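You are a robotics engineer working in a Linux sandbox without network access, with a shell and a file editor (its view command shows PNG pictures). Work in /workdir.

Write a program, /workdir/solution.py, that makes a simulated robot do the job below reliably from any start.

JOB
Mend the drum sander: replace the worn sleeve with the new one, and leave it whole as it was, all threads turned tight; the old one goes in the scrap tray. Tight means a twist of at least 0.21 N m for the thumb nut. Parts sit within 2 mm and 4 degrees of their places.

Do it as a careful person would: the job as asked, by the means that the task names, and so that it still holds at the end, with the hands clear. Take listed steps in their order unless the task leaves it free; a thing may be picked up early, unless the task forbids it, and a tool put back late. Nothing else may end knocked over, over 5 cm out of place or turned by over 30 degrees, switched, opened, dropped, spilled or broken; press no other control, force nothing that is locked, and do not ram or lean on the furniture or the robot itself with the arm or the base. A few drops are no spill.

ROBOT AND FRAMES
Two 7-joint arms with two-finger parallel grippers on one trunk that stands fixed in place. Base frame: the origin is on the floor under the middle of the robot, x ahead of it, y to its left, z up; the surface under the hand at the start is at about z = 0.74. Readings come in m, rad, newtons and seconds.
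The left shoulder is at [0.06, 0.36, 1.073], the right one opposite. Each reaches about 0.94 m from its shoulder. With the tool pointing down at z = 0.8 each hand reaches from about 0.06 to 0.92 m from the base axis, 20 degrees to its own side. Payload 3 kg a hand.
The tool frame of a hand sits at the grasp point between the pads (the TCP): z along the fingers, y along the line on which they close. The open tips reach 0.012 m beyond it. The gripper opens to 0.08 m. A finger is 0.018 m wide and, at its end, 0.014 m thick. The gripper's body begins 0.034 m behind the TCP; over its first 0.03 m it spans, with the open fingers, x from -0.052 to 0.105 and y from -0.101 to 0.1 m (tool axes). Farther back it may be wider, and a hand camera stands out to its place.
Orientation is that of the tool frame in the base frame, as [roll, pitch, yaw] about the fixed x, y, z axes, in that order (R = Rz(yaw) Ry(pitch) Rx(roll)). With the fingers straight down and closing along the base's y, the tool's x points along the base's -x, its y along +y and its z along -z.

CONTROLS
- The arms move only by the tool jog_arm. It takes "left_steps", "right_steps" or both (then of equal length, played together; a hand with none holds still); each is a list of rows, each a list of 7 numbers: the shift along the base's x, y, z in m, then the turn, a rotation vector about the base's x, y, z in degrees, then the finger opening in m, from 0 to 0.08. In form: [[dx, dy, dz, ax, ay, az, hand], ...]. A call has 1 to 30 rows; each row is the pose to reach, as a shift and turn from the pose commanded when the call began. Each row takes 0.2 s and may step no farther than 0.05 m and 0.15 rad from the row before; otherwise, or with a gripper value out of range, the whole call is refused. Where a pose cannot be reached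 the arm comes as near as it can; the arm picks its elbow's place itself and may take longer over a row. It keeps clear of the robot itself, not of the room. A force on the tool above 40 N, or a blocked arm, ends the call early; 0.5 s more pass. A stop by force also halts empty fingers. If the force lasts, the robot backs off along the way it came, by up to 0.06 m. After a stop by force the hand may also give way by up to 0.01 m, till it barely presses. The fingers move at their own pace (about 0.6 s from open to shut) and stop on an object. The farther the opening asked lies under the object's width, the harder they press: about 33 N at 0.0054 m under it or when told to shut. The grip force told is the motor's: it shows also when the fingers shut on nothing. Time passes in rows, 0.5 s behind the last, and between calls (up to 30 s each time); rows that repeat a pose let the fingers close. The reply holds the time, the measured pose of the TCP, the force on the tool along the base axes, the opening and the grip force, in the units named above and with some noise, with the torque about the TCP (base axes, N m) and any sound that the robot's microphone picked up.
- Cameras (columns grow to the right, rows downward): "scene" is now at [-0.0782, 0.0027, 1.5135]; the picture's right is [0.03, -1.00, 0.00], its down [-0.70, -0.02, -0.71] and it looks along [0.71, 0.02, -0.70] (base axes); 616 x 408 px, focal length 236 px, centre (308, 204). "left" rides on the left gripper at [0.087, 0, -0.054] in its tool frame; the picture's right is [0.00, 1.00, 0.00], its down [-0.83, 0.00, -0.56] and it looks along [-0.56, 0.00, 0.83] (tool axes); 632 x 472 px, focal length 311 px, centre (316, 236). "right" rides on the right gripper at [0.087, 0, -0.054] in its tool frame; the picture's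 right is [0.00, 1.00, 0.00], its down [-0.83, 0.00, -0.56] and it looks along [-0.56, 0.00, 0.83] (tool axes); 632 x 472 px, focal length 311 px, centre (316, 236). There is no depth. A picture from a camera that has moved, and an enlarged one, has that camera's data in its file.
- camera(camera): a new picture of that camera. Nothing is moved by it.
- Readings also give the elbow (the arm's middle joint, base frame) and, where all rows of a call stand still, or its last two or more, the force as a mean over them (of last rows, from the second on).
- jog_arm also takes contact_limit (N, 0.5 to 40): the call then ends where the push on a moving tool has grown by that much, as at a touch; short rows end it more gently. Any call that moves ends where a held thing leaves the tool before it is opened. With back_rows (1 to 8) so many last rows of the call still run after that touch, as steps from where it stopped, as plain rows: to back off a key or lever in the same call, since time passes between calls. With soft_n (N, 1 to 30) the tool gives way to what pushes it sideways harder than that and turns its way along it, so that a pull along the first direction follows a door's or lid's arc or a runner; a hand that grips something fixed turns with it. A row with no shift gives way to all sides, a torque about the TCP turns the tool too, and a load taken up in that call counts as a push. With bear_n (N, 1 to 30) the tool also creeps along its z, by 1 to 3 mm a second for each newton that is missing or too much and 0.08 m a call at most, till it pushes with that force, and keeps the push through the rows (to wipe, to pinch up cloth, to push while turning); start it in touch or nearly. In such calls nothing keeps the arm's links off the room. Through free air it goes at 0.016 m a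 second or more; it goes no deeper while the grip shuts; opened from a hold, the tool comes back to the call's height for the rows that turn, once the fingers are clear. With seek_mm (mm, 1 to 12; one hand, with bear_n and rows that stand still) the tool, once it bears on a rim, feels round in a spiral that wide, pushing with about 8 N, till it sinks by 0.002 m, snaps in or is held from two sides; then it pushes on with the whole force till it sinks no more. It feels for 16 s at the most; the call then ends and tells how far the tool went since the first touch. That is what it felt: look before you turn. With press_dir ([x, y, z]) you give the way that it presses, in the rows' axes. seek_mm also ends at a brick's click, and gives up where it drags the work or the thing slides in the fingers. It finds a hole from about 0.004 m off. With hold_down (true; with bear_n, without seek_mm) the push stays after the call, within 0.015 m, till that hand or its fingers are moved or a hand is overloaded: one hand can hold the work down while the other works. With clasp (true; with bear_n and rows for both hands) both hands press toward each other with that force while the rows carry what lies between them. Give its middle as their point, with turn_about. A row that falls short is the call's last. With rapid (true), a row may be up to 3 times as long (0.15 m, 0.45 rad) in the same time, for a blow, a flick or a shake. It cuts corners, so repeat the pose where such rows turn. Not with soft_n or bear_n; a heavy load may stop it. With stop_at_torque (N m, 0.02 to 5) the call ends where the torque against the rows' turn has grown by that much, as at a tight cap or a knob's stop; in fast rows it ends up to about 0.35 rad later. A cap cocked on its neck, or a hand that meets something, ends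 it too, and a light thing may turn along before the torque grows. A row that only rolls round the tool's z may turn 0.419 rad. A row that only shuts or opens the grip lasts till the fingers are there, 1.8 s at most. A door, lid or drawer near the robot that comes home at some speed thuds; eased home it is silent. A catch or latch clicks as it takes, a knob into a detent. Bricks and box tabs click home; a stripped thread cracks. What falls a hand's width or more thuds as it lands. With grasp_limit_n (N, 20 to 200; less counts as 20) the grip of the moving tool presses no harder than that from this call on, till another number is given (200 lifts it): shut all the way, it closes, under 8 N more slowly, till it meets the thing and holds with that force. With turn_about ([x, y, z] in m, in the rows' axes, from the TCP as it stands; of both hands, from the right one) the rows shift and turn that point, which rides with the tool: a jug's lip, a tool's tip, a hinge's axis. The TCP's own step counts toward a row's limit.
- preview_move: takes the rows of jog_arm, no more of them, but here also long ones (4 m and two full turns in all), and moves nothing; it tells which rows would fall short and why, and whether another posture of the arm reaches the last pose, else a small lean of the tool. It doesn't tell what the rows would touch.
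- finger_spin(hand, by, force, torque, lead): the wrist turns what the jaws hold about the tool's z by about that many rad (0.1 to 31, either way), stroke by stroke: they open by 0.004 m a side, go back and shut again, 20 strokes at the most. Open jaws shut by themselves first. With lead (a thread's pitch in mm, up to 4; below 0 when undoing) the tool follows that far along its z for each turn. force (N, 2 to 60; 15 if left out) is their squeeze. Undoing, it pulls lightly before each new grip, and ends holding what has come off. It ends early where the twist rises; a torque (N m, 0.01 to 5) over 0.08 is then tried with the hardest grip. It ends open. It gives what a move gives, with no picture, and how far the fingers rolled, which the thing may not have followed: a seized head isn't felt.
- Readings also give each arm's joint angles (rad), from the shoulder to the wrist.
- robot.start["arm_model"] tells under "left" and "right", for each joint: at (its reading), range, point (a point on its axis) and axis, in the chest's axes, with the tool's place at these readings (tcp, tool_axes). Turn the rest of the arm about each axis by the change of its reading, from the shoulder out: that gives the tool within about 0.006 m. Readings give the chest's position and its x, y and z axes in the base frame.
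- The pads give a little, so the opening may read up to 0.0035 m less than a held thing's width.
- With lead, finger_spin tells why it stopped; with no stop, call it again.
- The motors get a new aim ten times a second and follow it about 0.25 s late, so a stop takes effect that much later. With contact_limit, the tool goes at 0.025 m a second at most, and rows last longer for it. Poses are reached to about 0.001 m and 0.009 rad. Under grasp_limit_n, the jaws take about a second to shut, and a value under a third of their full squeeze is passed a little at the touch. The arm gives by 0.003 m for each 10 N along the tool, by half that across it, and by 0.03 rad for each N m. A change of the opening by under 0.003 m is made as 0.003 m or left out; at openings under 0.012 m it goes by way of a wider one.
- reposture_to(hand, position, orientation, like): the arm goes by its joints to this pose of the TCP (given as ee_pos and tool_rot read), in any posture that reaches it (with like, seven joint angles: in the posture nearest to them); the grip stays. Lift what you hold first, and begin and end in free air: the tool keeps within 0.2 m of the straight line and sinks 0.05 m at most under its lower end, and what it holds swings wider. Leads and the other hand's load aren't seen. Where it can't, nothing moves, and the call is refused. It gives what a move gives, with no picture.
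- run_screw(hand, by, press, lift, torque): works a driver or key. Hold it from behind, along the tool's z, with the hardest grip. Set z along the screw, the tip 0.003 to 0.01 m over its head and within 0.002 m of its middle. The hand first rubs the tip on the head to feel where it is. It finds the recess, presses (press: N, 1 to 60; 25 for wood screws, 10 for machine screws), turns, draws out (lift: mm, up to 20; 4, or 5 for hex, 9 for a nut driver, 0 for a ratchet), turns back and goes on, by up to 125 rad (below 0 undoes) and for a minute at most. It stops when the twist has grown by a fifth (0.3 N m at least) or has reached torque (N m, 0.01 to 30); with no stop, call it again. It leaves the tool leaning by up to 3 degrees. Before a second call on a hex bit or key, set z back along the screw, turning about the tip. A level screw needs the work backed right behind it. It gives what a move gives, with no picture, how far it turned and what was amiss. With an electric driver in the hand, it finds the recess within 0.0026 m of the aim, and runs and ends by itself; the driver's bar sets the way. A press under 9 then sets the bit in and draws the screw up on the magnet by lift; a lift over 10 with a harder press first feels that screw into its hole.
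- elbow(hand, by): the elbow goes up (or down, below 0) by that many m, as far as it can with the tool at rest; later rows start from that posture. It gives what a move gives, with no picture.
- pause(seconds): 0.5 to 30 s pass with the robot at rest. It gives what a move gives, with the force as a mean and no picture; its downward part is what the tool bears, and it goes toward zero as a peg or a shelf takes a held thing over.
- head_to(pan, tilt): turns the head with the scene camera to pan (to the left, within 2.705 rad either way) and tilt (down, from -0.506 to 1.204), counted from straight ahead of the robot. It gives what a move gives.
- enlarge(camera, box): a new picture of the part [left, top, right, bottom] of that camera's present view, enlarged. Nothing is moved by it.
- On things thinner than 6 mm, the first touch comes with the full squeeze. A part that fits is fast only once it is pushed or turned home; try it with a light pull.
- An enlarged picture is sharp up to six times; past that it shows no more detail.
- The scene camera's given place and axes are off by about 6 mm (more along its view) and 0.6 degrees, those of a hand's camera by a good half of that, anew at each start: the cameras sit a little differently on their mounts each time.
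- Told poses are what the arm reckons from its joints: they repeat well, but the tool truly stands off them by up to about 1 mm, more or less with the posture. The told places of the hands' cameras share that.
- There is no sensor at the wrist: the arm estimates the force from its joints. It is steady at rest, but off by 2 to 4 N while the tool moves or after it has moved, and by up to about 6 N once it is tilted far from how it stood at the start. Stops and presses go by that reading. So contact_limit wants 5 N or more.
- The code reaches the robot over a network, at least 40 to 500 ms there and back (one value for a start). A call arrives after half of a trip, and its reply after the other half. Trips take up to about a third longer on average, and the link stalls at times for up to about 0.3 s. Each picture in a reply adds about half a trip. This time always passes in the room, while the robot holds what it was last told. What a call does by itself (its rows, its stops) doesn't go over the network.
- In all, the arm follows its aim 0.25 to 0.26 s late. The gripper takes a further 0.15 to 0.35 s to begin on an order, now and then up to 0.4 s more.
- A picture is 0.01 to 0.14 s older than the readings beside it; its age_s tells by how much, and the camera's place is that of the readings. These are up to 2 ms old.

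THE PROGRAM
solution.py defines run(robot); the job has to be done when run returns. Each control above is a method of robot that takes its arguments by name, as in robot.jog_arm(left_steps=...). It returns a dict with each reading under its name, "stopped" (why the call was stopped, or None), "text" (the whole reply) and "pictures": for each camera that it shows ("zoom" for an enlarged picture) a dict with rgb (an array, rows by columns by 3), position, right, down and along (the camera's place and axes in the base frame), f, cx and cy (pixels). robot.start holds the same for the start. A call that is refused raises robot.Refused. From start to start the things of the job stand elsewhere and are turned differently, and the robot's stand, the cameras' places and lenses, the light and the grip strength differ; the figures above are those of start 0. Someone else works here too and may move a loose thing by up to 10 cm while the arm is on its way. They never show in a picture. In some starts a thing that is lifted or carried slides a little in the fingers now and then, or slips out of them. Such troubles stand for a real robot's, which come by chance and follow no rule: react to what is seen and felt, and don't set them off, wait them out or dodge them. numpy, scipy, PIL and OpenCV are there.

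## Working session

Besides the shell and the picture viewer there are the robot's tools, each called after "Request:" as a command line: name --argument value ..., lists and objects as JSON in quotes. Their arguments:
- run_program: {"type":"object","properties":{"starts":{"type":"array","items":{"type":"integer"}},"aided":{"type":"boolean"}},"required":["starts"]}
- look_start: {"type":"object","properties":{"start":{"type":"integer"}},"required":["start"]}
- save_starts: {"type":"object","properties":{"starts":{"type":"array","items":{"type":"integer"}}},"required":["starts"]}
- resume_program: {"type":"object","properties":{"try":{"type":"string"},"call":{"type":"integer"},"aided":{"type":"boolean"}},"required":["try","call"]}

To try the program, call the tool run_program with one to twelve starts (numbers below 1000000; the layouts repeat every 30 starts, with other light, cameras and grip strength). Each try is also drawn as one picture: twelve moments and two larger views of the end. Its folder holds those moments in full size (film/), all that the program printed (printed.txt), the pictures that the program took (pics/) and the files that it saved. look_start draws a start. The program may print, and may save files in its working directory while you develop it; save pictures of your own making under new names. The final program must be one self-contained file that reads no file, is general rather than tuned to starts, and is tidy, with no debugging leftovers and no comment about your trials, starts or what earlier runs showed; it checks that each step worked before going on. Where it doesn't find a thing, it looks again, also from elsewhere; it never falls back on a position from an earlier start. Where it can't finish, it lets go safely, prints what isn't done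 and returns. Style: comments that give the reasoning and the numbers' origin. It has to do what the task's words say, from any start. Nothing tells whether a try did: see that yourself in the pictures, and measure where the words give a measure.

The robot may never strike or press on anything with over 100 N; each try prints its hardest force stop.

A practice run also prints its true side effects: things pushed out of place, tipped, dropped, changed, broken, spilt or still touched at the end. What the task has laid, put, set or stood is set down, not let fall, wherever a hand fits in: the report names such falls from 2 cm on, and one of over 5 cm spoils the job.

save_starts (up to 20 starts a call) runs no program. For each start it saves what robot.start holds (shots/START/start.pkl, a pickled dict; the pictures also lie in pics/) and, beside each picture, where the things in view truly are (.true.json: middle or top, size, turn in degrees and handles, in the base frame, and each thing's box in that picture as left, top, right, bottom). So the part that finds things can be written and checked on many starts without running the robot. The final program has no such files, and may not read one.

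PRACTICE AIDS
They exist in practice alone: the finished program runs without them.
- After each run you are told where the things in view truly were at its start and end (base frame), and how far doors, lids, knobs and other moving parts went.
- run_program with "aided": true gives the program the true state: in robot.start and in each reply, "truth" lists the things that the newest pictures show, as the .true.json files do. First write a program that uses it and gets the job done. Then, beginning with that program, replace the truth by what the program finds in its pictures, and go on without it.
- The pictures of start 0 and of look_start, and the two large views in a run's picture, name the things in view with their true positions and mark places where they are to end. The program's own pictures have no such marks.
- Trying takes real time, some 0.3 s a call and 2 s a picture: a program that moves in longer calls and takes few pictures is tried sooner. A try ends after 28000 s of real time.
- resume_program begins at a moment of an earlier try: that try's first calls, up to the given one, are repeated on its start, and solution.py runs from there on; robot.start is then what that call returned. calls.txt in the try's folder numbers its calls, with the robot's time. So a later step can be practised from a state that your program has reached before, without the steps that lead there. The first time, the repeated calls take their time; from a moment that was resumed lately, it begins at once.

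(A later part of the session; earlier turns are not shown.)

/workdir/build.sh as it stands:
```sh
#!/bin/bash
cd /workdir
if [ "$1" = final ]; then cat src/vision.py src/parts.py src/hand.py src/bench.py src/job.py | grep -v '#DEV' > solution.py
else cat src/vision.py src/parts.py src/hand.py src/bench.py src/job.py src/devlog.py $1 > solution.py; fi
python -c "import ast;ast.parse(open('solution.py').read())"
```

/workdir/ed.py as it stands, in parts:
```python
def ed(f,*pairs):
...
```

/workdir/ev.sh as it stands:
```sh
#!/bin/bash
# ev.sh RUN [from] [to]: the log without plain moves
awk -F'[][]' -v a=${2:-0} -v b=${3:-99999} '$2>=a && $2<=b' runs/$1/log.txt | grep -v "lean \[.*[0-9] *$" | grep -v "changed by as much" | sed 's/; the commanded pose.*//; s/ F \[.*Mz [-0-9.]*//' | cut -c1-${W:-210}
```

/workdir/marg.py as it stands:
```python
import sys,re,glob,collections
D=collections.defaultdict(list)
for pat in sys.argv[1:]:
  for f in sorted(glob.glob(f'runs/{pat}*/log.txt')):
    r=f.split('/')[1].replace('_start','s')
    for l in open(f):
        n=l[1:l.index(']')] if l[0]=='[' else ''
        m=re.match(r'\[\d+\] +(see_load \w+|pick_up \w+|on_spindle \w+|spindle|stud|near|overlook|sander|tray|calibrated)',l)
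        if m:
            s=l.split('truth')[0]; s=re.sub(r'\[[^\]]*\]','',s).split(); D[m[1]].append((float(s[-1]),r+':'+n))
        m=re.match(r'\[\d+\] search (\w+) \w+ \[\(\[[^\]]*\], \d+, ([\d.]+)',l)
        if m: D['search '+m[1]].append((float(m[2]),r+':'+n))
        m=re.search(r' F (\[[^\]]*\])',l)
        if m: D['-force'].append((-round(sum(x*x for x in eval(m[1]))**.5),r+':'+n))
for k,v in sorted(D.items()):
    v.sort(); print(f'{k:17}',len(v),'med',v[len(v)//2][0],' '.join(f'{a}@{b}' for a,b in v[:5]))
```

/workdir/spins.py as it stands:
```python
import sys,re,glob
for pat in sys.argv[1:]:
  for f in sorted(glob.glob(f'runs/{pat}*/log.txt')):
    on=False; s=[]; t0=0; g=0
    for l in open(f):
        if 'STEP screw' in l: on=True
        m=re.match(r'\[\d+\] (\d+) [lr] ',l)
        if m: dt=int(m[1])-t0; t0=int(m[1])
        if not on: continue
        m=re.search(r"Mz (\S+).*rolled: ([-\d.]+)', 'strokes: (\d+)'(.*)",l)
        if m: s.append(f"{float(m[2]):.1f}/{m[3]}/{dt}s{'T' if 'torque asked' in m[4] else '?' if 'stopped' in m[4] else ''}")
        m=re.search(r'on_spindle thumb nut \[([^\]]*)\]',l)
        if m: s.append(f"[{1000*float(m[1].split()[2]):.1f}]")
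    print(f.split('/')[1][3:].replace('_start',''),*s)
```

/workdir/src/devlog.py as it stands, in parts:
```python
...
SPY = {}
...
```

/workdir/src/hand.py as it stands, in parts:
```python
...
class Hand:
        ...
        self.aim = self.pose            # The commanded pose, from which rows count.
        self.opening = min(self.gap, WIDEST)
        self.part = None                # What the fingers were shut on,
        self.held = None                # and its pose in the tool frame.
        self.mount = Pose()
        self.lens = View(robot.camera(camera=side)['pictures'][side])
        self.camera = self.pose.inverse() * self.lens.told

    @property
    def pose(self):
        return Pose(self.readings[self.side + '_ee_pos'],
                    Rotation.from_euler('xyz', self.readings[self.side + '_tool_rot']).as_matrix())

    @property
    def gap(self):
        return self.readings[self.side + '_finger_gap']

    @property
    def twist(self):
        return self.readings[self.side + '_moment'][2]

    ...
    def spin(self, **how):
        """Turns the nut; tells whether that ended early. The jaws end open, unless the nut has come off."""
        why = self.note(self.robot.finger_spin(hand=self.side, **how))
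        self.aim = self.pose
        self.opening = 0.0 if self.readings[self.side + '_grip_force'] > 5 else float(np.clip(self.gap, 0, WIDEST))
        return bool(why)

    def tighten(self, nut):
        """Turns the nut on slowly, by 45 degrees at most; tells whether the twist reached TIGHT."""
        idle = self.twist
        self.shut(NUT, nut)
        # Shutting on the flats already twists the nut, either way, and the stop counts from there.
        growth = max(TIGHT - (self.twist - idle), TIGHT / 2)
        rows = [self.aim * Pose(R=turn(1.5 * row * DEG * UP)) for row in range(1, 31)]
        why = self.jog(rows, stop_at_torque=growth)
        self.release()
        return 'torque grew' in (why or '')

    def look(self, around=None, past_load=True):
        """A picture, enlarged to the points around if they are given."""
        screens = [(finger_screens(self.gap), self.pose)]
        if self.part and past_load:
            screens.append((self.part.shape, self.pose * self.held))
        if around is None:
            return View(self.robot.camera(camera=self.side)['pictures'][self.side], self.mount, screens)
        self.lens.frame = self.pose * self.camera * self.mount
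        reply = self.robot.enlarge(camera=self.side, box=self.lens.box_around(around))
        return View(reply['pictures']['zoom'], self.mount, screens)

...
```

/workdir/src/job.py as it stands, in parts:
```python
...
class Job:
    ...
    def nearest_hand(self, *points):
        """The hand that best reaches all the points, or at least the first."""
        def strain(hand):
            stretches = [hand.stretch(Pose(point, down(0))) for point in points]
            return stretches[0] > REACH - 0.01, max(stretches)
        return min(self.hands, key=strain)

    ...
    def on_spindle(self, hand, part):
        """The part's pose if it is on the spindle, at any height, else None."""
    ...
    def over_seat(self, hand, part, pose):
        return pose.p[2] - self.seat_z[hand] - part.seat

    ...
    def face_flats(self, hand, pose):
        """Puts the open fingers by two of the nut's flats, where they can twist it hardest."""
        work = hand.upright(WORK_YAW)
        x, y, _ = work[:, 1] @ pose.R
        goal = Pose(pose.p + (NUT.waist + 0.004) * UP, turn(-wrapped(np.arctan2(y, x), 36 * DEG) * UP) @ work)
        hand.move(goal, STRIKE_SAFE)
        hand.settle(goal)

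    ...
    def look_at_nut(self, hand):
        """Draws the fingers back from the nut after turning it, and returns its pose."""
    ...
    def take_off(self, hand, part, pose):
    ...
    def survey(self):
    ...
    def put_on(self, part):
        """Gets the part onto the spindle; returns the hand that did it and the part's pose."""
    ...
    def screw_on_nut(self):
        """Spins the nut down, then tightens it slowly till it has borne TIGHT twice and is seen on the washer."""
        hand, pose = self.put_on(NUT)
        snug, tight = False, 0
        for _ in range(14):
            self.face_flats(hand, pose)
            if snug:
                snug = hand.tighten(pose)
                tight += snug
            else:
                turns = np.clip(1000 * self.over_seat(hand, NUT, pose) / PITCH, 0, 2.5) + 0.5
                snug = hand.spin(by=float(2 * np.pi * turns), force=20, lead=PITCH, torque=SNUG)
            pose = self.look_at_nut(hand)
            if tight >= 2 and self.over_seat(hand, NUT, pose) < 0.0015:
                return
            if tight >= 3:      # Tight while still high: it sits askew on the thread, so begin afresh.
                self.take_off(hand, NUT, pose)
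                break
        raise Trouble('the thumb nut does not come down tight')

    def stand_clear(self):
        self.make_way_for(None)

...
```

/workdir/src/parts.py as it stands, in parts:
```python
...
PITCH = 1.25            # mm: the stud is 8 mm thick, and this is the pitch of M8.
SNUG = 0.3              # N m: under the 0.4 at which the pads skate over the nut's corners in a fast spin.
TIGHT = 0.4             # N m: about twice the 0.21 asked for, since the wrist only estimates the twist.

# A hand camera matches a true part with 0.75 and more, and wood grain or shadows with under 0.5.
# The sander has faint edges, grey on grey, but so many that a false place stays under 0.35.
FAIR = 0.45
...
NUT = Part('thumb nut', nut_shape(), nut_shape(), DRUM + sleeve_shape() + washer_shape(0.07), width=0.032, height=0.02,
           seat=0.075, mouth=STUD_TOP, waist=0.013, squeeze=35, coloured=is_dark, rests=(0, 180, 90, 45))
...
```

```bash
cd /workdir && python spins.py 029 030 033 | sed 's/^\([0-9]*\) .*\(\[[0-9]\.[0-9]\] [0-9.]*\/[0-9]*\/[0-9]*s[T?]* \[-\?0\.[0-3]\].*\)/\1 \2/' | cut -c1-170; python spins.py 033 | cut -c1-200
```

```text
1 [0.2] 2.0/3/20sT [-0.0] 0.0/2/13sT [0.0]
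10 [0.4] 3.3/4/27sT [-0.2] 0.4/2/13sT [-0.2]
11 [0.2] 3.1/4/28sT [-0.2] 2.5/4/28sT [-0.4]
3 [3.7] 18.2/7/68s [0.0] 2.0/3/19sT [-0.4] 0.2/2/14sT [-0.3]
6 [0.3] 2.0/3/19sT [-0.3] 0.5/2/15sT [-0.3]
9 [0.5] 3.2/4/30sT [-0.3] 0.2/2/14sT [-0.3]
12 [0.2] 3.0/4/29sT [-0.2] 2.8/6/46sT [-0.5]
13 [0.2] 2.2/3/19sT [-0.1] 0.4/2/13sT [-0.2]
14 [3.8] 18.2/7/67s [0.1] 2.5/5/35sT [-0.5] 4.0/6/46sT [-0.4]
15 [3.7] 18.2/7/67s [0.3] 15.0/8/70s [-0.5] 8.7/8/72sT [-0.6] 0.0/2/13sT [-0.5]
16 [3.7] 18.2/7/67s [0.0] 1.9/3/18sT [-0.5] 1.1/4/26sT [-0.4]
17 [0.4] 3.2/4/29sT [-0.2] 0.0/2/13sT [-0.1]
18 [0.4] 4.0/4/28sT [-0.1] 3.5/5/38sT [-0.3]
19 [0.2] 0.0/2/13sT [0.0]
20 [0.3] 3.9/4/29sT [-0.1] 8.8/7/64sT [-0.2]
22 [0.0] 2.1/3/18sT [-0.3] 0.0/2/14sT [-0.3]
23 [3.5] 18.2/7/67s [0.0] 1.9/3/19sT [-0.4] 1.1/4/26sT [-0.5]
24 [0.2] 1.9/3/17sT [-0.3] 0.8/2/17sT [-0.2]
15 [0.4] 5.4/3/23s [-0.2] 3.1/3/22s [-0.2] 3.1/3/22s [-0.4] 3.1/3/21s [-0.1] 3.1/3/21s [-0.1] 0.7/2/16sT [-0.4] 0.8/2/16sT [-0.2]
22 [0.1] 3.2/4/31sT [-0.3] 3.1/3/22s [-0.3] 2.5/4/28sT [-0.2]
23 [0.1] 2.8/5/38sT [-0.2] 1.1/4/26sT [-0.3]
25 [0.2] 3.2/4/30sT [-0.1] 0.0/2/14sT [-0.1]
26 [0.0] 0.0/2/13sT [0.1]
27 [0.4] 2.0/3/19sT [-0.1] 0.2/2/14sT [-0.2]
28 [0.2] 3.2/4/29sT [-0.2] 1.1/5/33sT [-0.1]
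29 [0.4] 2.1/3/20sT [-0.2] 3.1/3/21s [-0.3] 1.1/2/16sT [0.1]
15 [7.4] 18.0/7/66s [3.9] 18.3/7/67s [0.4] 5.4/3/23s [-0.2] 3.1/3/22s [-0.2] 3.1/3/22s [-0.4] 3.1/3/21s [-0.1] 3.1/3/21s [-0.1] 0.7/2/16sT [-0.4] 0.8/2/16sT [-0.2]
22 [7.5] 18.5/7/68s [3.8] 18.3/7/67s [0.2] 3.9/3/22s [0.1] 3.2/4/31sT [-0.3] 3.1/3/22s [-0.3] 2.5/4/28sT [-0.2]
23 [7.3] 18.3/7/67s [3.7] 18.3/7/67s [0.1] 2.8/5/38sT [-0.2] 1.1/4/26sT [-0.3]
25 [7.5] 18.2/7/70s [3.8] 18.2/7/68s [0.2] 3.2/4/30sT [-0.1] 0.0/2/14sT [-0.1]
26 [7.5] 18.2/7/66s [4.2] 18.2/7/67s [0.7] 1.8/3/18sT [0.0] 0.0/2/13sT [0.1]
27 [7.6] 17.8/7/67s [4.1] 18.3/7/66s [0.4] 2.0/3/19sT [-0.1] 0.2/2/14sT [-0.2]
28 [7.4] 18.3/7/71s [3.7] 18.3/7/67s [0.2] 3.2/4/29sT [-0.2] 1.1/5/33sT [-0.1]
29 [7.6] 18.9/7/68s [3.8] 18.9/7/68s [0.4] 2.1/3/20sT [-0.2] 3.1/3/21s [-0.3] 1.1/2/16sT [0.1]
```

```bash
cd /workdir && ls runs/033_start26/film | head -30; cat runs/033_start26/printed.txt; ls runs/033_start26/pics | tail -4; tail -3 runs/033_start26/calls.txt | cut -c1-300; grep -l yaw runs/033_start26/*/*.json | head -3
```

```text
00_0s.png
01_16s.png
02_47s.png
03_72s.png
04_93s.png
05_158s.png
06_308s.png
07_369s.png
08_437s.png
09_518s.png
10_674s.png
11_812s.png
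Done: the new sleeve is on, the thumb nut is tight, and the worn sleeve is in the scrap tray.
274_zoom.json
274_zoom.png
281_zoom.json
281_zoom.png
247 806.1 s enlarge
248 807.6 s jog_arm
249 812.3 s jog_arm
```

```bash
cd /workdir && cat > x_tq2.py <<'E'
def resumed(job, steps):
    SPY['step'] = 'x'
    job.survey()
    hand = job.nearest_hand(job.bench.sander.p)
    pose = job.on_spindle(hand, NUT)
    def yaw():
        return SPY[NUT.name]['yaw'], round(1000 * job.over_seat(hand, NUT, pose), 2)
    print('initial', yaw(), [ (k, v['yaw']) for k, v in SPY.items() if 'sander' in k])
    for rep in range(2):
        job.face_flats(hand, pose); hand.spin(by=-2.0, force=25, lead=-PITCH); pose = job.look_at_nut(hand)
        out = [('undone', yaw())]
        for tq in (0.07, 0.15, 0.21, 0.3, 0.35, 0.4):
            job.face_flats(hand, pose); why = hand.spin(by=4.0, force=20, lead=PITCH, torque=tq); pose = job.look_at_nut(hand)
            out.append((tq, why, yaw()))
        print(out)
    job.stand_clear()
    return []
E
./build.sh x_tq2.py
```

```text
(no output)
```

Request:
run_program --starts '[15,19,26]' --aided true

```text
start 15: the program ran to its end; ended at 482 s after 129 calls; force stops 0; side effects: none; picture: runs/036_start15/film.png
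truly, at the start (base frame, m): new sleeve middle [0.48, -0.157, 0.775], turned -105.0 degrees; clamp washer middle [0.65, -0.005, 0.868], turned -90.0 degrees; thumb nut middle [0.65, -0.005, 0.881], turned -90.0 degrees; worn sleeve middle [0.65, -0.005, 0.831], turned -90.0 degrees; scrap tray top [0.62, 0.265, 0.744], turned -90.0 degrees; scrap tray middle [0.62, 0.265, 0.755], turned -90.0 degrees; drum sander middle [0.677, -0.005, 0.813], turned -90.0 degrees
truly, at the end (base frame, m): new sleeve middle [0.48, -0.157, 0.775], turned -105.0 degrees; clamp washer middle [0.649, -0.005, 0.868], turned -92.0 degrees; thumb nut middle [0.649, -0.005, 0.881], turned 153.0 degrees; worn sleeve middle [0.649, -0.005, 0.831], turned -91.0 degrees; scrap tray top [0.62, 0.265, 0.744], turned -90.0 degrees; scrap tray middle [0.62, 0.265, 0.755], turned -90.0 degrees
truly, parts that move: white mailer tuck flap turns from 90 (shut) to 0 (open) degrees: -0 at the start, -0 to -0 on the way, -0 at the end; white mailer lid turns from 90 (shut) to 0 (open) degrees: -0 at the start, -0 to -0 on the way, -0 at the end; white mailer left lid wing turns from 90 (shut) to 0 (open) degrees: 0 at the start, 0 to 0 on the way, 0 at the end; white mailer right lid wing turns from 90 (shut) to 0 (open) degrees: 0 at the start, 0 to 0 on the way, 0 at the end; white mailer back wall turns from 90 (shut) to 0 (open) degrees: -0 at the start, -0 to -0 on the way, -0 at the end; white mailer left back ear turns from 90 (shut) to 0 (open) degrees: 0 at the start, 0 to 0 on the way, 0 at the end; white mailer right back ear turns from 90 (shut) to 0 (open) degrees: 0 at the start, 0 to 0 on the way, 0 at the end
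initial (-90.0, np.float64(-0.08)) [('drum sander', -90.0), ('sander leaflet', -88.0)]
[('undone', (25.0, np.float64(0.27))), (0.07, True, (-66.0, np.float64(-0.07))), (0.15, True, (-99.0, np.float64(-0.05))), (0.21, True, (-114.0, np.float64(-0.26))), (0.3, True, (-137.0, np.float64(-0.43))), (0.35, True, (166.0, np.float64(-0.42))), (0.4, False, (165.0, np.float64(-0.5)))]
[('undone', (167.0, np.float64(-0.25))), (0.07, True, (167.0, np.float64(-0.44))), (0.15, True, (167.0, np.float64(-0.64))), (0.21, True, (167.0, np.float64(-0.23))), (0.3, True, (155.0, np.float64(-0.48))), (0.35, True, (153.0, np.float64(-0.47))), (0.4, True, (153.0, np.float64(-0.44)))]
Done: the new sleeve is on, the thumb nut is tight, and the worn sleeve is in the scrap tray.

start 19: the program ran to its end; ended at 450 s after 136 calls; force stops 0; side effects: none; picture: runs/036_start19/film.png
truly, at the start (base frame, m): new sleeve middle [0.673, -0.246, 0.775], turned 110.0 degrees; clamp washer middle [0.65, -0.055, 0.868], turned -90.0 degrees; thumb nut middle [0.65, -0.055, 0.881], turned -90.0 degrees; worn sleeve middle [0.65, -0.055, 0.831], turned -90.0 degrees; scrap tray top [0.62, 0.215, 0.744], turned -90.0 degrees; scrap tray middle [0.62, 0.215, 0.755], turned -90.0 degrees; drum sander middle [0.677, -0.055, 0.813], turned -90.0 degrees; sander leaflet middle [0.822, 0.341, 0.873], turned -93.0 degrees; white mailer tuck flap middle [0.847, -0.025, 0.741], turned to -0.0 degrees (shut 90.0, open 0.0)
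truly, at the end (base frame, m): new sleeve middle [0.673, -0.246, 0.775], turned 110.0 degrees; clamp washer middle [0.649, -0.055, 0.868], turned -94.0 degrees; thumb nut middle [0.649, -0.055, 0.881], turned 179.0 degrees; worn sleeve middle [0.649, -0.055, 0.831], turned -92.0 degrees; scrap tray top [0.62, 0.215, 0.744], turned -90.0 degrees; scrap tray middle [0.62, 0.215, 0.755], turned -90.0 degrees
truly, parts that move: white mailer tuck flap turns from 90 (shut) to 0 (open) degrees: -0 at the start, -0 to -0 on the way, -0 at the end; white mailer lid turns from 90 (shut) to 0 (open) degrees: -0 at the start, -0 to -0 on the way, -0 at the end; white mailer left lid wing turns from 90 (shut) to 0 (open) degrees: 0 at the start, 0 to 0 on the way, 0 at the end; white mailer right lid wing turns from 90 (shut) to 0 (open) degrees: 0 at the start, 0 to 0 on the way, 0 at the end; white mailer back wall turns from 90 (shut) to 0 (open) degrees: -0 at the start, -0 to -0 on the way, -0 at the end; white mailer left back ear turns from 90 (shut) to 0 (open) degrees: 0 at the start, 0 to 0 on the way, 0 at the end; white mailer right back ear turns from 90 (shut) to 0 (open) degrees: 0 at the start, 0 to 0 on the way, 0 at the end
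initial (-90.0, np.float64(0.4)) [('drum sander', -90.0), ('sander leaflet', -93.0)]
[('undone', (25.0, np.float64(0.36))), (0.07, True, (-76.0, np.float64(0.25))), (0.15, True, (-106.0, np.float64(0.18))), (0.21, True, (-129.0, np.float64(0.08))), (0.3, True, (-149.0, np.float64(-0.07))), (0.35, True, (-160.0, np.float64(0.17))), (0.4, True, (175.0, np.float64(0.15)))]
[('undone', (-86.0, np.float64(0.39))), (0.07, True, (-87.0, np.float64(0.34))), (0.15, True, (-97.0, np.float64(0.47))), (0.21, True, (-119.0, np.float64(-0.02))), (0.3, True, (-141.0, np.float64(-0.0))), (0.35, True, (-176.0, np.float64(0.18))), (0.4, True, (179.0, np.float64(0.32)))]
Done: the new sleeve is on, the thumb nut is tight, and the worn sleeve is in the scrap tray.

start 26: the program ran to its end; ended at 432 s after 126 calls; force stops 0; side effects: none; picture: runs/036_start26/film.png
truly, at the start (base frame, m): new sleeve middle [0.6, -0.201, 0.775], turned -101.0 degrees; clamp washer middle [0.7, -0.055, 0.868], turned -90.0 degrees; thumb nut middle [0.7, -0.055, 0.881], turned -90.0 degrees; worn sleeve middle [0.7, -0.055, 0.831], turned -90.0 degrees; scrap tray top [0.67, 0.215, 0.744], turned -90.0 degrees; scrap tray middle [0.67, 0.215, 0.755], turned -90.0 degrees; sander leaflet middle [0.908, 0.329, 0.873], turned -84.0 degrees; drum sander middle [0.727, -0.055, 0.813], turned -90.0 degrees
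truly, at the end (base frame, m): new sleeve middle [0.6, -0.201, 0.775], turned -101.0 degrees; clamp washer middle [0.699, -0.055, 0.868], turned -93.0 degrees; thumb nut middle [0.699, -0.055, 0.881], turned 153.0 degrees; worn sleeve middle [0.699, -0.055, 0.831], turned -91.0 degrees; scrap tray top [0.67, 0.215, 0.744], turned -90.0 degrees; scrap tray middle [0.67, 0.215, 0.755], turned -90.0 degrees
truly, parts that move: white mailer tuck flap turns from 90 (shut) to 0 (open) degrees: -0 at the start, -0 to -0 on the way, -0 at the end; white mailer lid turns from 90 (shut) to 0 (open) degrees: -0 at the start, -0 to -0 on the way, -0 at the end; white mailer left lid wing turns from 90 (shut) to 0 (open) degrees: 0 at the start, 0 to 0 on the way, 0 at the end; white mailer right lid wing turns from 90 (shut) to 0 (open) degrees: 0 at the start, 0 to 0 on the way, 0 at the end; white mailer back wall turns from 90 (shut) to 0 (open) degrees: -0 at the start, -0 to -0 on the way, -0 at the end; white mailer left back ear turns from 90 (shut) to 0 (open) degrees: 0 at the start, 0 to 0 on the way, 0 at the end; white mailer right back ear turns from 90 (shut) to 0 (open) degrees: 0 at the start, 0 to 0 on the way, 0 at the end
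initial (-90.0, np.float64(0.36)) [('sander leaflet', -84.0), ('drum sander', -90.0)]
[('undone', (25.0, np.float64(0.62))), (0.07, True, (-82.0, np.float64(0.32))), (0.15, True, (-100.0, np.float64(0.05))), (0.21, True, (-123.0, np.float64(-0.07))), (0.3, True, (-145.0, np.float64(0.29))), (0.35, True, (-163.0, np.float64(-0.11))), (0.4, True, (157.0, np.float64(-0.21)))]
[('undone', (176.0, np.float64(-0.07))), (0.07, True, (175.0, np.float64(-0.02))), (0.15, True, (175.0, np.float64(-0.06))), (0.21, True, (175.0, np.float64(0.05))), (0.3, True, (174.0, np.float64(-0.06))), (0.35, True, (173.0, np.float64(0.02))), (0.4, True, (153.0, np.float64(-0.05)))]
Done: the new sleeve is on, the thumb nut is tight, and the worn sleeve is in the scrap tray.
```

```bash
cd /workdir && cat ed.py && python - <<'E'
from ed import ed
ed('parts.py', ('SNUG = 0.3 ', '\n# A hand camera'), '''# N m: the 0.21 asked for, plus the 0.14 by which the wrist's estimate wanders. From about 0.4 on, the
# pads skate over the nut's corners.
TIGHT = 0.35
''')
ed('hand.py', ('    def tighten(self, nut):', '    def look(self'), '')
ed('hand.py', '''    @property
    def twist(self):
        return self.readings[self.side + '_moment'][2]

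''', '')
ed('hand.py', '''"""Turns the nut; tells whether that ended early. The jaws end open, unless the nut has come off."""''',
 '''"""Turns the nut; tells whether the torque was reached. The jaws end open, unless the nut has come off."""''',
 "return bool(why)", "return 'torque asked' in (why or '')")
ed('job.py', ('        """Spins the nut down, then', '            pose = self.look_at_nut(hand)\n            if tight >= 2'),
'''        """Turns the nut down till it has borne TIGHT in two separate grips and is seen to sit on the washer."""
        hand, pose = self.put_on(NUT)
        tight = 0
        for _ in range(12):
            self.face_flats(hand, pose)
            # Half a turn more than is left, but three at the most, after which the hand is centred anew.
            turns = np.clip(1000 * self.over_seat(hand, NUT, pose) / PITCH, 0, 2.5) + 0.5
            tight += hand.spin(by=float(2 * np.pi * turns), force=20, lead=PITCH, torque=TIGHT)
''')
E
grep -n -B2 -A3 "TIGHT" src/parts.py; sed -n '/def spin/,/def look/p' src/hand.py; sed -n '/def screw_on_nut/,/def stand_clear/p' src/job.py; ./build.sh
```

```text
def ed(f,*pairs):
    p='/workdir/src/'+f; s=open(p).read()
    for a,b in zip(pairs[::2],pairs[1::2]):
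        if isinstance(a,tuple):
            i=s.index(a[0]); j=s.index(a[1],i); s=s[:i]+b+s[j:]
        else:
            assert s.count(a)==1,(s.count(a),a); s=s.replace(a,b)
    open(p,'w').write(s)
17-# N m: the 0.21 asked for, plus the 0.14 by which the wrist's estimate wanders. From about 0.4 on, the
18-# pads skate over the nut's corners.
19:TIGHT = 0.35
20-
21-# A hand camera matches a true part with 0.75 and more, and wood grain or shadows with under 0.5.
22-# The sander has faint edges, grey on grey, but so many that a false place stays under 0.35.
    def spin(self, **how):
        """Turns the nut; tells whether the torque was reached. The jaws end open, unless the nut has come off."""
        why = self.note(self.robot.finger_spin(hand=self.side, **how))
        self.aim = self.pose
        self.opening = 0.0 if self.readings[self.side + '_grip_force'] > 5 else float(np.clip(self.gap, 0, WIDEST))
        return 'torque asked' in (why or '')

    def look(self, around=None, past_load=True):
    def screw_on_nut(self):
        """Turns the nut down till it has borne TIGHT in two separate grips and is seen to sit on the washer."""
        hand, pose = self.put_on(NUT)
        tight = 0
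        for _ in range(12):
            self.face_flats(hand, pose)
            # Half a turn more than is left, but three at the most, after which the hand is centred anew.
            turns = np.clip(1000 * self.over_seat(hand, NUT, pose) / PITCH, 0, 2.5) + 0.5
            tight += hand.spin(by=float(2 * np.pi * turns), force=20, lead=PITCH, torque=TIGHT)
            pose = self.look_at_nut(hand)
            if tight >= 2 and self.over_seat(hand, NUT, pose) < 0.0015:
                return
            if tight >= 3:      # Tight while still high: it sits askew on the thread, so begin afresh.
                self.take_off(hand, NUT, pose)
                break
        raise Trouble('the thumb nut does not come down tight')

    def stand_clear(self):
```

```bash
cd /workdir && python - <<'E'
from ed import ed
ed('job.py', '''        tight = 0
''', '''        tight = jammed = 0
''', ('            tight += hand.spin(', '                self.take_off(hand, NUT, pose)\n                break'),
'''            resists = hand.spin(by=float(2 * np.pi * turns), force=20, lead=PITCH, torque=TIGHT)
            pose = self.look_at_nut(hand)
            seated = self.over_seat(hand, NUT, pose) < 0.0015
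            tight += resists and seated
            jammed += resists and not seated
            if tight == 2:
                return
            if jammed == 2:     # It sits askew on the thread, so begin afresh.
''')
E
./build.sh
```

```text
(no output)
```

Request:
run_program --starts '[120,121,122,123,124,125,126,127]' --aided true

```text
start 120: the program ran to its end; ended at 819 s after 240 calls; force stops 0; side effects: none; picture: runs/037_start120/film.png
truly, at the start (base frame, m): new sleeve middle [0.597, -0.259, 0.775], turned 171.0 degrees; clamp washer middle [0.65, -0.005, 0.868], turned -90.0 degrees; thumb nut middle [0.65, -0.005, 0.881], turned -90.0 degrees; worn sleeve middle [0.65, -0.005, 0.831], turned -90.0 degrees; scrap tray top [0.62, 0.265, 0.744], turned -90.0 degrees; scrap tray middle [0.62, 0.265, 0.755], turned -90.0 degrees; sander leaflet middle [0.84, 0.393, 0.873], turned -92.0 degrees; drum sander middle [0.677, -0.005, 0.813], turned -90.0 degrees; mailer leaflet middle [0.833, -0.395, 0.873], turned 90.0 degrees
truly, at the end (base frame, m): new sleeve middle [0.65, -0.005, 0.831], turned 172.0 degrees; clamp washer middle [0.65, -0.004, 0.868], turned -33.0 degrees; thumb nut middle [0.65, -0.005, 0.881], turned -108.0 degrees; worn sleeve middle [0.621, 0.265, 0.779], turned -45.0 degrees; scrap tray top [0.62, 0.265, 0.744], turned -90.0 degrees; scrap tray middle [0.62, 0.265, 0.755], turned -90.0 degrees
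truly, parts that move: white mailer tuck flap turns from 90 (shut) to 0 (open) degrees: -0 at the start, -0 to -0 on the way, -0 at the end; white mailer lid turns from 90 (shut) to 0 (open) degrees: -0 at the start, -0 to -0 on the way, -0 at the end; white mailer left lid wing turns from 90 (shut) to 0 (open) degrees: 0 at the start, 0 to 0 on the way, 0 at the end; white mailer right lid wing turns from 90 (shut) to 0 (open) degrees: 0 at the start, 0 to 0 on the way, 0 at the end; white mailer back wall turns from 90 (shut) to 0 (open) degrees: -0 at the start, -0 to -0 on the way, -0 at the end; white mailer left back ear turns from 90 (shut) to 0 (open) degrees: 0 at the start, 0 to 0 on the way, 0 at the end; white mailer right back ear turns from 90 (shut) to 0 (open) degrees: 0 at the start, 0 to 0 on the way, 0 at the end
Done: the new sleeve is on, the thumb nut is tight, and the worn sleeve is in the scrap tray.

start 121: the program ran to its end; ended at 1065 s after 330 calls; force stops 0; side effects: none; picture: runs/037_start121/film.png
truly, at the start (base frame, m): new sleeve middle [0.505, -0.29, 0.775], turned -58.0 degrees; clamp washer middle [0.65, -0.005, 0.868], turned -90.0 degrees; thumb nut middle [0.65, -0.005, 0.881], turned -90.0 degrees; worn sleeve middle [0.65, -0.005, 0.831], turned -90.0 degrees; scrap tray top [0.62, 0.265, 0.744], turned -90.0 degrees; scrap tray middle [0.62, 0.265, 0.755], turned -90.0 degrees; drum sander middle [0.677, -0.005, 0.813], turned -90.0 degrees; sander leaflet middle [0.836, 0.383, 0.873], turned -91.0 degrees
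truly, at the end (base frame, m): new sleeve middle [0.65, -0.004, 0.831], turned -65.0 degrees; clamp washer middle [0.65, -0.004, 0.868], turned -24.0 degrees; thumb nut middle [0.65, -0.005, 0.881], turned -109.0 degrees; worn sleeve middle [0.62, 0.266, 0.779], turned -44.0 degrees; scrap tray top [0.62, 0.265, 0.744], turned -90.0 degrees; scrap tray middle [0.62, 0.265, 0.755], turned -90.0 degrees
truly, parts that move: white mailer tuck flap turns from 90 (shut) to 0 (open) degrees: -0 at the start, -0 to -0 on the way, -0 at the end; white mailer lid turns from 90 (shut) to 0 (open) degrees: -0 at the start, -0 to -0 on the way, -0 at the end; white mailer left lid wing turns from 90 (shut) to 0 (open) degrees: 0 at the start, 0 to 0 on the way, 0 at the end; white mailer right lid wing turns from 90 (shut) to 0 (open) degrees: 0 at the start, 0 to 0 on the way, 0 at the end; white mailer back wall turns from 90 (shut) to 0 (open) degrees: -0 at the start, -0 to -0 on the way, -0 at the end; white mailer left back ear turns from 90 (shut) to 0 (open) degrees: 0 at the start, 0 to 0 on the way, 0 at the end; white mailer right back ear turns from 90 (shut) to 0 (open) degrees: 0 at the start, 0 to 0 on the way, 0 at the end; white mailer left outer wall turns from 90 (shut) to 0 (open) degrees: 0 at the start, 0 to 0 on the way, 0 at the end
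Trouble: stopped in row 6 (right hand): the held thing left the tool; the commanded pose is now the measured one
Trouble: stopped in row 7 (left hand): the held thing left the tool; the commanded pose is now the measured one
Done: the new sleeve is on, the thumb nut is tight, and the worn sleeve is in the scrap tray.

start 122: the program ran to its end; ended at 783 s after 241 calls; force stops 0; side effects: none; picture: runs/037_start122/film.png
truly, at the start (base frame, m): new sleeve middle [0.569, -0.201, 0.775], turned -37.0 degrees; clamp washer middle [0.7, 0.045, 0.868], turned -90.0 degrees; thumb nut middle [0.7, 0.045, 0.881], turned -90.0 degrees; worn sleeve middle [0.7, 0.045, 0.831], turned -90.0 degrees; scrap tray top [0.67, 0.315, 0.744], turned -90.0 degrees; scrap tray middle [0.67, 0.315, 0.755], turned -90.0 degrees; drum sander middle [0.727, 0.045, 0.813], turned -90.0 degrees
truly, at the end (base frame, m): new sleeve middle [0.7, 0.045, 0.831], turned -45.0 degrees; clamp washer middle [0.7, 0.045, 0.868], turned 111.0 degrees; thumb nut middle [0.699, 0.045, 0.881], turned -174.0 degrees; worn sleeve middle [0.67, 0.316, 0.779], turned -60.0 degrees; scrap tray top [0.67, 0.315, 0.744], turned -90.0 degrees; scrap tray middle [0.67, 0.315, 0.755], turned -90.0 degrees
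truly, parts that move: white mailer tuck flap turns from 90 (shut) to 0 (open) degrees: -0 at the start, -0 to -0 on the way, -0 at the end; white mailer lid turns from 90 (shut) to 0 (open) degrees: -0 at the start, -0 to -0 on the way, -0 at the end; white mailer left lid wing turns from 90 (shut) to 0 (open) degrees: 0 at the start, 0 to 0 on the way, 0 at the end; white mailer right lid wing turns from 90 (shut) to 0 (open) degrees: 0 at the start, 0 to 0 on the way, 0 at the end; white mailer back wall turns from 90 (shut) to 0 (open) degrees: -0 at the start, -0 to -0 on the way, -0 at the end; white mailer left back ear turns from 90 (shut) to 0 (open) degrees: 0 at the start, 0 to 0 on the way, 0 at the end; white mailer right back ear turns from 90 (shut) to 0 (open) degrees: 0 at the start, 0 to 0 on the way, 0 at the end
Done: the new sleeve is on, the thumb nut is tight, and the worn sleeve is in the scrap tray.

start 123: the program ran to its end; ended at 895 s after 250 calls; force stops 0; side effects: none; picture: runs/037_start123/film.png
truly, at the start (base frame, m): new sleeve middle [0.602, -0.228, 0.775], turned -164.0 degrees; clamp washer middle [0.7, -0.055, 0.868], turned -90.0 degrees; thumb nut middle [0.7, -0.055, 0.881], turned -90.0 degrees; worn sleeve middle [0.7, -0.055, 0.831], turned -90.0 degrees; scrap tray top [0.67, 0.215, 0.744], turned -90.0 degrees; drum sander middle [0.727, -0.055, 0.813], turned -90.0 degrees; mailer leaflet middle [0.883, -0.445, 0.873], turned 90.0 degrees; scrap tray middle [0.67, 0.215, 0.755], turned -90.0 degrees
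truly, at the end (base frame, m): new sleeve middle [0.699, -0.055, 0.831], turned -164.0 degrees; clamp washer middle [0.699, -0.054, 0.868], turned -16.0 degrees; thumb nut middle [0.699, -0.055, 0.881], turned 177.0 degrees; worn sleeve middle [0.67, 0.215, 0.779], turned -45.0 degrees; scrap tray top [0.67, 0.215, 0.744], turned -90.0 degrees; scrap tray middle [0.67, 0.215, 0.755], turned -90.0 degrees
truly, parts that move: white mailer tuck flap turns from 90 (shut) to 0 (open) degrees: -0 at the start, -0 to -0 on the way, -0 at the end; white mailer lid turns from 90 (shut) to 0 (open) degrees: -0 at the start, -0 to -0 on the way, -0 at the end; white mailer left lid wing turns from 90 (shut) to 0 (open) degrees: 0 at the start, 0 to 0 on the way, 0 at the end; white mailer right lid wing turns from 90 (shut) to 0 (open) degrees: 0 at the start, 0 to 0 on the way, 0 at the end; white mailer back wall turns from 90 (shut) to 0 (open) degrees: -0 at the start, -0 to -0 on the way, -0 at the end; white mailer left back ear turns from 90 (shut) to 0 (open) degrees: 0 at the start, 0 to 0 on the way, 0 at the end; white mailer right back ear turns from 90 (shut) to 0 (open) degrees: 0 at the start, 0 to 0 on the way, 0 at the end
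Done: the new sleeve is on, the thumb nut is tight, and the worn sleeve is in the scrap tray.

start 124: the program ran to its end; ended at 892 s after 301 calls; force stops 0; side effects: none; picture: runs/037_start124/film.png
truly, at the start (base frame, m): new sleeve middle [0.592, -0.202, 0.775], turned 72.0 degrees; clamp washer middle [0.7, -0.055, 0.868], turned -90.0 degrees; thumb nut middle [0.7, -0.055, 0.881], turned -90.0 degrees; worn sleeve middle [0.7, -0.055, 0.831], turned -90.0 degrees; scrap tray top [0.67, 0.215, 0.744], turned -90.0 degrees; drum sander middle [0.727, -0.055, 0.813], turned -90.0 degrees; scrap tray middle [0.67, 0.215, 0.755], turned -90.0 degrees; mailer leaflet middle [0.883, -0.445, 0.873], turned 90.0 degrees
truly, at the end (base frame, m): new sleeve middle [0.7, -0.055, 0.831], turned 77.0 degrees; clamp washer middle [0.7, -0.055, 0.868], turned -23.0 degrees; thumb nut middle [0.7, -0.055, 0.881], turned -135.0 degrees; worn sleeve middle [0.67, 0.215, 0.779], turned -60.0 degrees; scrap tray top [0.67, 0.215, 0.744], turned -90.0 degrees; scrap tray middle [0.67, 0.215, 0.755], turned -90.0 degrees
truly, parts that move: white mailer tuck flap turns from 90 (shut) to 0 (open) degrees: -0 at the start, -0 to -0 on the way, -0 at the end; white mailer lid turns from 90 (shut) to 0 (open) degrees: -0 at the start, -0 to -0 on the way, -0 at the end; white mailer left lid wing turns from 90 (shut) to 0 (open) degrees: 0 at the start, 0 to 0 on the way, 0 at the end; white mailer right lid wing turns from 90 (shut) to 0 (open) degrees: 0 at the start, 0 to 0 on the way, 0 at the end; white mailer back wall turns from 90 (shut) to 0 (open) degrees: -0 at the start, -0 to -0 on the way, -0 at the end; white mailer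 left back ear turns from 90 (shut) to 0 (open) degrees: 0 at the start, 0 to 0 on the way, 0 at the end; white mailer right back ear turns from 90 (shut) to 0 (open) degrees: 0 at the start, 0 to 0 on the way, 0 at the end; white mailer left inner wall turns from 90 (shut) to 0 (open) degrees: 0 at the start, 0 to 0 on the way, 0 at the end
Trouble: stopped in row 11 (right hand): the held thing left the tool; the commanded pose is now the measured one
Trouble: the clamp washer is no longer where it was
Trouble: stopped in row 3 (right hand): the held thing left the tool; the commanded pose is now the measured one
Done: the new sleeve is on, the thumb nut is tight, and the worn sleeve is in the scrap tray.

start 125: the program ran to its end; ended at 809 s after 247 calls; force stops 0; side effects: none; picture: runs/037_start125/film.png
truly, at the start (base frame, m): new sleeve middle [0.514, -0.158, 0.775], turned -62.0 degrees; clamp washer middle [0.65, 0.045, 0.868], turned -90.0 degrees; thumb nut middle [0.65, 0.045, 0.881], turned -90.0 degrees; worn sleeve middle [0.65, 0.045, 0.831], turned -90.0 degrees; scrap tray top [0.62, 0.315, 0.744], turned -90.0 degrees; scrap tray middle [0.62, 0.315, 0.755], turned -90.0 degrees; mailer leaflet middle [0.833, -0.345, 0.873], turned 90.0 degrees; drum sander middle [0.677, 0.045, 0.813], turned -90.0 degrees
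truly, at the end (base frame, m): new sleeve middle [0.649, 0.045, 0.831], turned -57.0 degrees; clamp washer middle [0.65, 0.045, 0.868], turned -97.0 degrees; thumb nut middle [0.649, 0.045, 0.881], turned -159.0 degrees; worn sleeve middle [0.621, 0.315, 0.779], turned -45.0 degrees; scrap tray top [0.62, 0.315, 0.744], turned -90.0 degrees; scrap tray middle [0.62, 0.315, 0.755], turned -90.0 degrees
truly, parts that move: white mailer tuck flap turns from 90 (shut) to 0 (open) degrees: -0 at the start, -0 to -0 on the way, -0 at the end; white mailer lid turns from 90 (shut) to 0 (open) degrees: -0 at the start, -0 to -0 on the way, -0 at the end; white mailer left lid wing turns from 90 (shut) to 0 (open) degrees: 0 at the start, 0 to 0 on the way, 0 at the end; white mailer right lid wing turns from 90 (shut) to 0 (open) degrees: 0 at the start, 0 to 0 on the way, 0 at the end; white mailer back wall turns from 90 (shut) to 0 (open) degrees: -0 at the start, -0 to -0 on the way, -0 at the end; white mailer left back ear turns from 90 (shut) to 0 (open) degrees: 0 at the start, 0 to 0 on the way, 0 at the end; white mailer right back ear turns from 90 (shut) to 0 (open) degrees: 0 at the start, 0 to 0 on the way, 0 at the end
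Trouble: the new sleeve is no longer where it was
Done: the new sleeve is on, the thumb nut is tight, and the worn sleeve is in the scrap tray.

start 126: the program ran to its end; ended at 891 s after 238 calls; force stops 0; side effects: none; picture: runs/037_start126/film.png
truly, at the start (base frame, m): new sleeve middle [0.488, -0.221, 0.775], turned -91.0 degrees; clamp washer middle [0.65, -0.055, 0.868], turned -90.0 degrees; thumb nut middle [0.65, -0.055, 0.881], turned -90.0 degrees; worn sleeve middle [0.65, -0.055, 0.831], turned -90.0 degrees; scrap tray top [0.62, 0.215, 0.744], turned -90.0 degrees; scrap tray middle [0.62, 0.215, 0.755], turned -90.0 degrees; sander leaflet middle [0.831, 0.339, 0.873], turned -89.0 degrees; drum sander middle [0.677, -0.055, 0.813], turned -90.0 degrees; mailer leaflet middle [0.833, -0.445, 0.873], turned 90.0 degrees
truly, at the end (base frame, m): new sleeve middle [0.649, -0.054, 0.831], turned -95.0 degrees; clamp washer middle [0.649, -0.054, 0.868], turned -86.0 degrees; thumb nut middle [0.649, -0.055, 0.881], turned -132.0 degrees; worn sleeve middle [0.621, 0.215, 0.779], turned -60.0 degrees; scrap tray top [0.62, 0.215, 0.744], turned -90.0 degrees; scrap tray middle [0.62, 0.215, 0.755], turned -90.0 degrees
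truly, parts that move: white mailer tuck flap turns from 90 (shut) to 0 (open) degrees: -0 at the start, -0 to -0 on the way, -0 at the end; white mailer lid turns from 90 (shut) to 0 (open) degrees: -0 at the start, -0 to -0 on the way, -0 at the end; white mailer left lid wing turns from 90 (shut) to 0 (open) degrees: 0 at the start, 0 to 0 on the way, 0 at the end; white mailer right lid wing turns from 90 (shut) to 0 (open) degrees: 0 at the start, 0 to 0 on the way, 0 at the end; white mailer back wall turns from 90 (shut) to 0 (open) degrees: -0 at the start, -0 to -0 on the way, -0 at the end; white mailer left back ear turns from 90 (shut) to 0 (open) degrees: 0 at the start, 0 to 0 on the way, 0 at the end; white mailer right back ear turns from 90 (shut) to 0 (open) degrees: 0 at the start, 0 to 0 on the way, 0 at the end
Done: the new sleeve is on, the thumb nut is tight, and the worn sleeve is in the scrap tray.

start 127: the program ran to its end; ended at 862 s after 251 calls; force stops 0; side effects: none; picture: runs/037_start127/film.png
truly, at the start (base frame, m): new sleeve middle [0.574, -0.368, 0.775], turned 0.0 degrees; clamp washer middle [0.7, -0.105, 0.868], turned -90.0 degrees; thumb nut middle [0.7, -0.105, 0.881], turned -90.0 degrees; worn sleeve middle [0.7, -0.105, 0.831], turned -90.0 degrees; scrap tray top [0.67, 0.165, 0.744], turned -90.0 degrees; scrap tray middle [0.67, 0.165, 0.755], turned -90.0 degrees; sander leaflet middle [0.86, 0.274, 0.873], turned -86.0 degrees; drum sander middle [0.727, -0.105, 0.813], turned -90.0 degrees
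truly, at the end (base frame, m): new sleeve middle [0.699, -0.105, 0.831], turned 4.0 degrees; clamp washer middle [0.7, -0.105, 0.868], turned -92.0 degrees; thumb nut middle [0.699, -0.105, 0.881], turned 179.0 degrees; worn sleeve middle [0.674, 0.168, 0.779], turned -122.0 degrees; scrap tray top [0.67, 0.165, 0.744], turned -90.0 degrees
truly, parts that move: white mailer tuck flap turns from 90 (shut) to 0 (open) degrees: -0 at the start, -0 to -0 on the way, -0 at the end; white mailer lid turns from 90 (shut) to 0 (open) degrees: -0 at the start, -0 to -0 on the way, -0 at the end; white mailer left lid wing turns from 90 (shut) to 0 (open) degrees: 0 at the start, 0 to 0 on the way, 0 at the end; white mailer right lid wing turns from 90 (shut) to 0 (open) degrees: 0 at the start, 0 to 0 on the way, 0 at the end; white mailer back wall turns from 90 (shut) to 0 (open) degrees: -0 at the start, -0 to -0 on the way, -0 at the end; white mailer left back ear turns from 90 (shut) to 0 (open) degrees: 0 at the start, 0 to 0 on the way, 0 at the end; white mailer right back ear turns from 90 (shut) to 0 (open) degrees: 0 at the start, 0 to 0 on the way, 0 at the end
Done: the new sleeve is on, the thumb nut is tight, and the worn sleeve is in the scrap tray.
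```

```bash
cd /workdir && python spins.py 037 | cut -c1-200; python marg.py 037; for s in 120 121 124 126; do grep -m1 "on_spindle thumb" runs/037_start$s/log.txt; grep "shut<" runs/037_start$s/log.txt | tail -1 | sed 's/.*gap//'; done;  W=250 ./ev.sh 037_start120 200 | tail -22
```

```text
120 [7.3] 18.2/7/67s [4.1] 18.2/7/67s [0.3] 2.0/3/18sT [-0.2] 0.0/2/13sT [-0.1]
121 [7.5] 18.2/7/67s [3.9] 18.2/7/66s [0.5] 2.0/4/26sT [-0.1] 0.0/2/13sT [-0.0]
122 [7.4] 18.9/7/67s [3.8] 18.9/7/68s [0.1] 1.5/3/18sT [-0.1] 0.2/2/13sT [0.1]
123 [7.5] 18.0/7/68s [3.9] 18.3/7/67s [0.2] 2.5/4/27sT [-0.0] 3.1/5/40s [-0.1] 0.7/2/17sT [-0.3]
124 [7.6] 18.2/7/69s [3.7] 18.3/7/69s [0.2] 2.1/3/18sT [-0.1] 0.0/2/13sT [-0.0]
125 [7.4] 18.9/7/69s [3.6] 18.9/7/68s [-0.0] 1.1/2/18sT [-0.1] 0.2/2/14sT [-0.0]
126 [7.8] 18.5/7/68s [4.1] 18.2/7/67s [0.4] 1.5/3/16sT [0.0] 0.0/2/14sT [0.3]
127 [7.5] 18.3/7/70s [3.6] 18.3/7/70s [0.1] 1.8/3/17sT [-0.3] 3.1/4/31s [-0.3] 0.6/2/15sT [-0.1]
-force            1517 med -2 -8@037s125:212 -7@037s123:181 -7@037s125:188 -6@037s124:212 -5@037s124:204
calibrated        16 med 0.89 0.81@037s125:40 0.83@037s124:41 0.87@037s125:23 0.88@037s121:23 0.88@037s123:40
near              64 med 0.91 0.81@037s125:17 0.84@037s123:12 0.85@037s122:29 0.85@037s123:32 0.85@037s127:34
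on_spindle clamp  18 med 0.88 0.28@037s121:104 0.3@037s121:104 0.83@037s123:87 0.85@037s123:185 0.87@037s121:268
on_spindle new    8 med 0.98 0.98@037s120:157 0.98@037s121:242 0.98@037s122:157 0.98@037s123:160 0.98@037s124:163
on_spindle thumb  74 med 0.94 0.82@037s127:249 0.87@037s123:227 0.87@037s124:289 0.87@037s124:299 0.87@037s127:243
on_spindle worn   10 med 0.98 0.39@037s121:187 0.39@037s121:187 0.9@037s127:109 0.97@037s121:162 0.97@037s126:110
overlook          21 med 0.77 0.4@037s121:190 0.42@037s121:190 0.47@037s121:192 0.57@037s121:192 0.65@037s121:107
pick_up clamp     12 med 0.86 0.1@037s124:188 0.8@037s124:230 0.81@037s121:249 0.81@037s123:167 0.83@037s124:217
pick_up new       10 med 0.96 0.05@037s125:138 0.94@037s121:221 0.95@037s123:139 0.95@037s125:148 0.96@037s121:200
pick_up thumb     8 med 0.97 0.91@037s122:191 0.91@037s123:194 0.93@037s127:195 0.96@037s125:199 0.97@037s120:191
sander            8 med 0.85 0.74@037s124:8 0.75@037s127:8 0.8@037s122:8 0.85@037s125:8 0.85@037s126:8
search clamp      42 med 0.79 0.19@037s124:191 0.23@037s121:145 0.24@037s121:150 0.25@037s121:127 0.26@037s121:139
search new        35 med 0.97 0.82@037s124:73 0.87@037s124:42 0.88@037s124:98 0.91@037s121:41 0.91@037s121:73
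search thumb      22 med 0.95 0.47@037s121:278 0.55@037s121:271 0.56@037s121:275 0.88@037s121:83 0.89@037s121:283
search worn       8 med 0.97 0.96@037s122:129 0.96@037s123:132 0.96@037s124:135 0.97@037s125:131 0.97@037s126:132
see_load clamp    34 med 0.94 0.87@037s123:173 0.89@037s126:100 0.9@037s126:172 0.91@037s124:103 0.92@037s120:96
see_load new      19 med 0.93 0.5@037s121:207 0.88@037s121:235 0.9@037s121:212 0.9@037s121:229 0.9@037s127:149
see_load thumb    32 med 0.91 0.82@037s123:70 0.85@037s120:64 0.85@037s121:297 0.85@037s124:72 0.86@037s126:68
see_load worn     15 med 0.94 0.91@037s125:126 0.91@037s127:118 0.92@037s123:127 0.92@037s124:122 0.93@037s122:123
spindle           24 med 0.9 0.65@037s123:206 0.76@037s124:265 0.76@037s127:206 0.8@037s126:204 0.84@037s121:296
stud              16 med 0.87 0.19@037s126:204 0.42@037s126:177 0.58@037s121:296 0.69@037s123:206 0.74@037s124:265
tray              48 med 0.93 0.78@037s124:42 0.78@037s124:73 0.78@037s124:98 0.81@037s125:132 0.82@037s120:129
[43] on_spindle thumb nut [-0.0001 -0.0002  0.0001] [-0.0001 -0.0006] 0.95
 0.0312 34.1 
[46] on_spindle thumb nut [ 0.001  -0.0006  0.0001] [-0.0057  0.0006] 0.9
 0.0313 33.0 
[44] on_spindle thumb nut [-0.0002 -0.0001  0.0001] [0.014  0.0189] 0.88
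 0.0304 36.3 
[43] on_spindle thumb nut [-0.0003 -0.0002  0.0001] [-0.011  -0.0085] 0.97
 0.0294 33.9 
[203] spindle [ 0.6499 -0.0046  0.7962] [-0.0002  0.0004  0.    ] 0.88
[203]   stud [-0.0003  0.0001  0.    ] 0.78
[204] see_load thumb nut [-0.0002  0.0002  0.0153] [0.0112 0.136 ] 0.89 truth [0.65, -0.005, 0.926] tilt 0 err [-0.5 -0.2  0.7]
[210] inserted thumb nut [-0.0001 -0.0003 -0.0002]
[214] on_spindle thumb nut [ 0.0001 -0.0004  0.0073] [-0.0093 -0.0118] 0.97
[216] 683 r spin<screw_on_nut<attempt [0.6501, -0.0053, 0.8922] lean [-0.6  0. ] yaw -97 gap 0.0484 0.1 ['fingers rolled: 18.151', 'strokes: 7']
[219] on_spindle thumb nut [-0.0002 -0.0005  0.0041] [ 0.0038 -0.0047] 0.93
[222] 760 r spin<screw_on_nut<attempt [0.6498, -0.0049, 0.8894] lean [ 0.1 -0.1] yaw -94 gap 0.048 0.1 ['fingers rolled: 18.151', 'strokes: 7']
[225] on_spindle thumb nut [-0.0002 -0.0002  0.0003] [ 0.0043 -0.0033] 0.97
[230] 790 r spin<screw_on_nut<attempt [0.6497, -0.0051, 0.8872] lean [-0.1 -0.1] yaw -35 gap 0.0462 0.1 ['fingers rolled: 2.025', 'strokes: 3', 'stopped: the twist at the wrist rose to the torque asked for']
[233] on_spindle thumb nut [-0.0003 -0.0004 -0.0002] [-0.001  -0.0064] 0.96
[235] 810 r spin<screw_on_nut<attempt [0.6498, -0.0053, 0.888] lean [ 0.2 -0.1] yaw 49 gap 0.0462 0.1 ['fingers rolled: 0.035', 'strokes: 2', 'stopped: the twist at the wrist rose to the torque asked for']
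[238] on_spindle thumb nut [-0.0002 -0.0003 -0.0001] [-0.0091 -0.002 ] 0.9
[238] STEP take the hands clear
```

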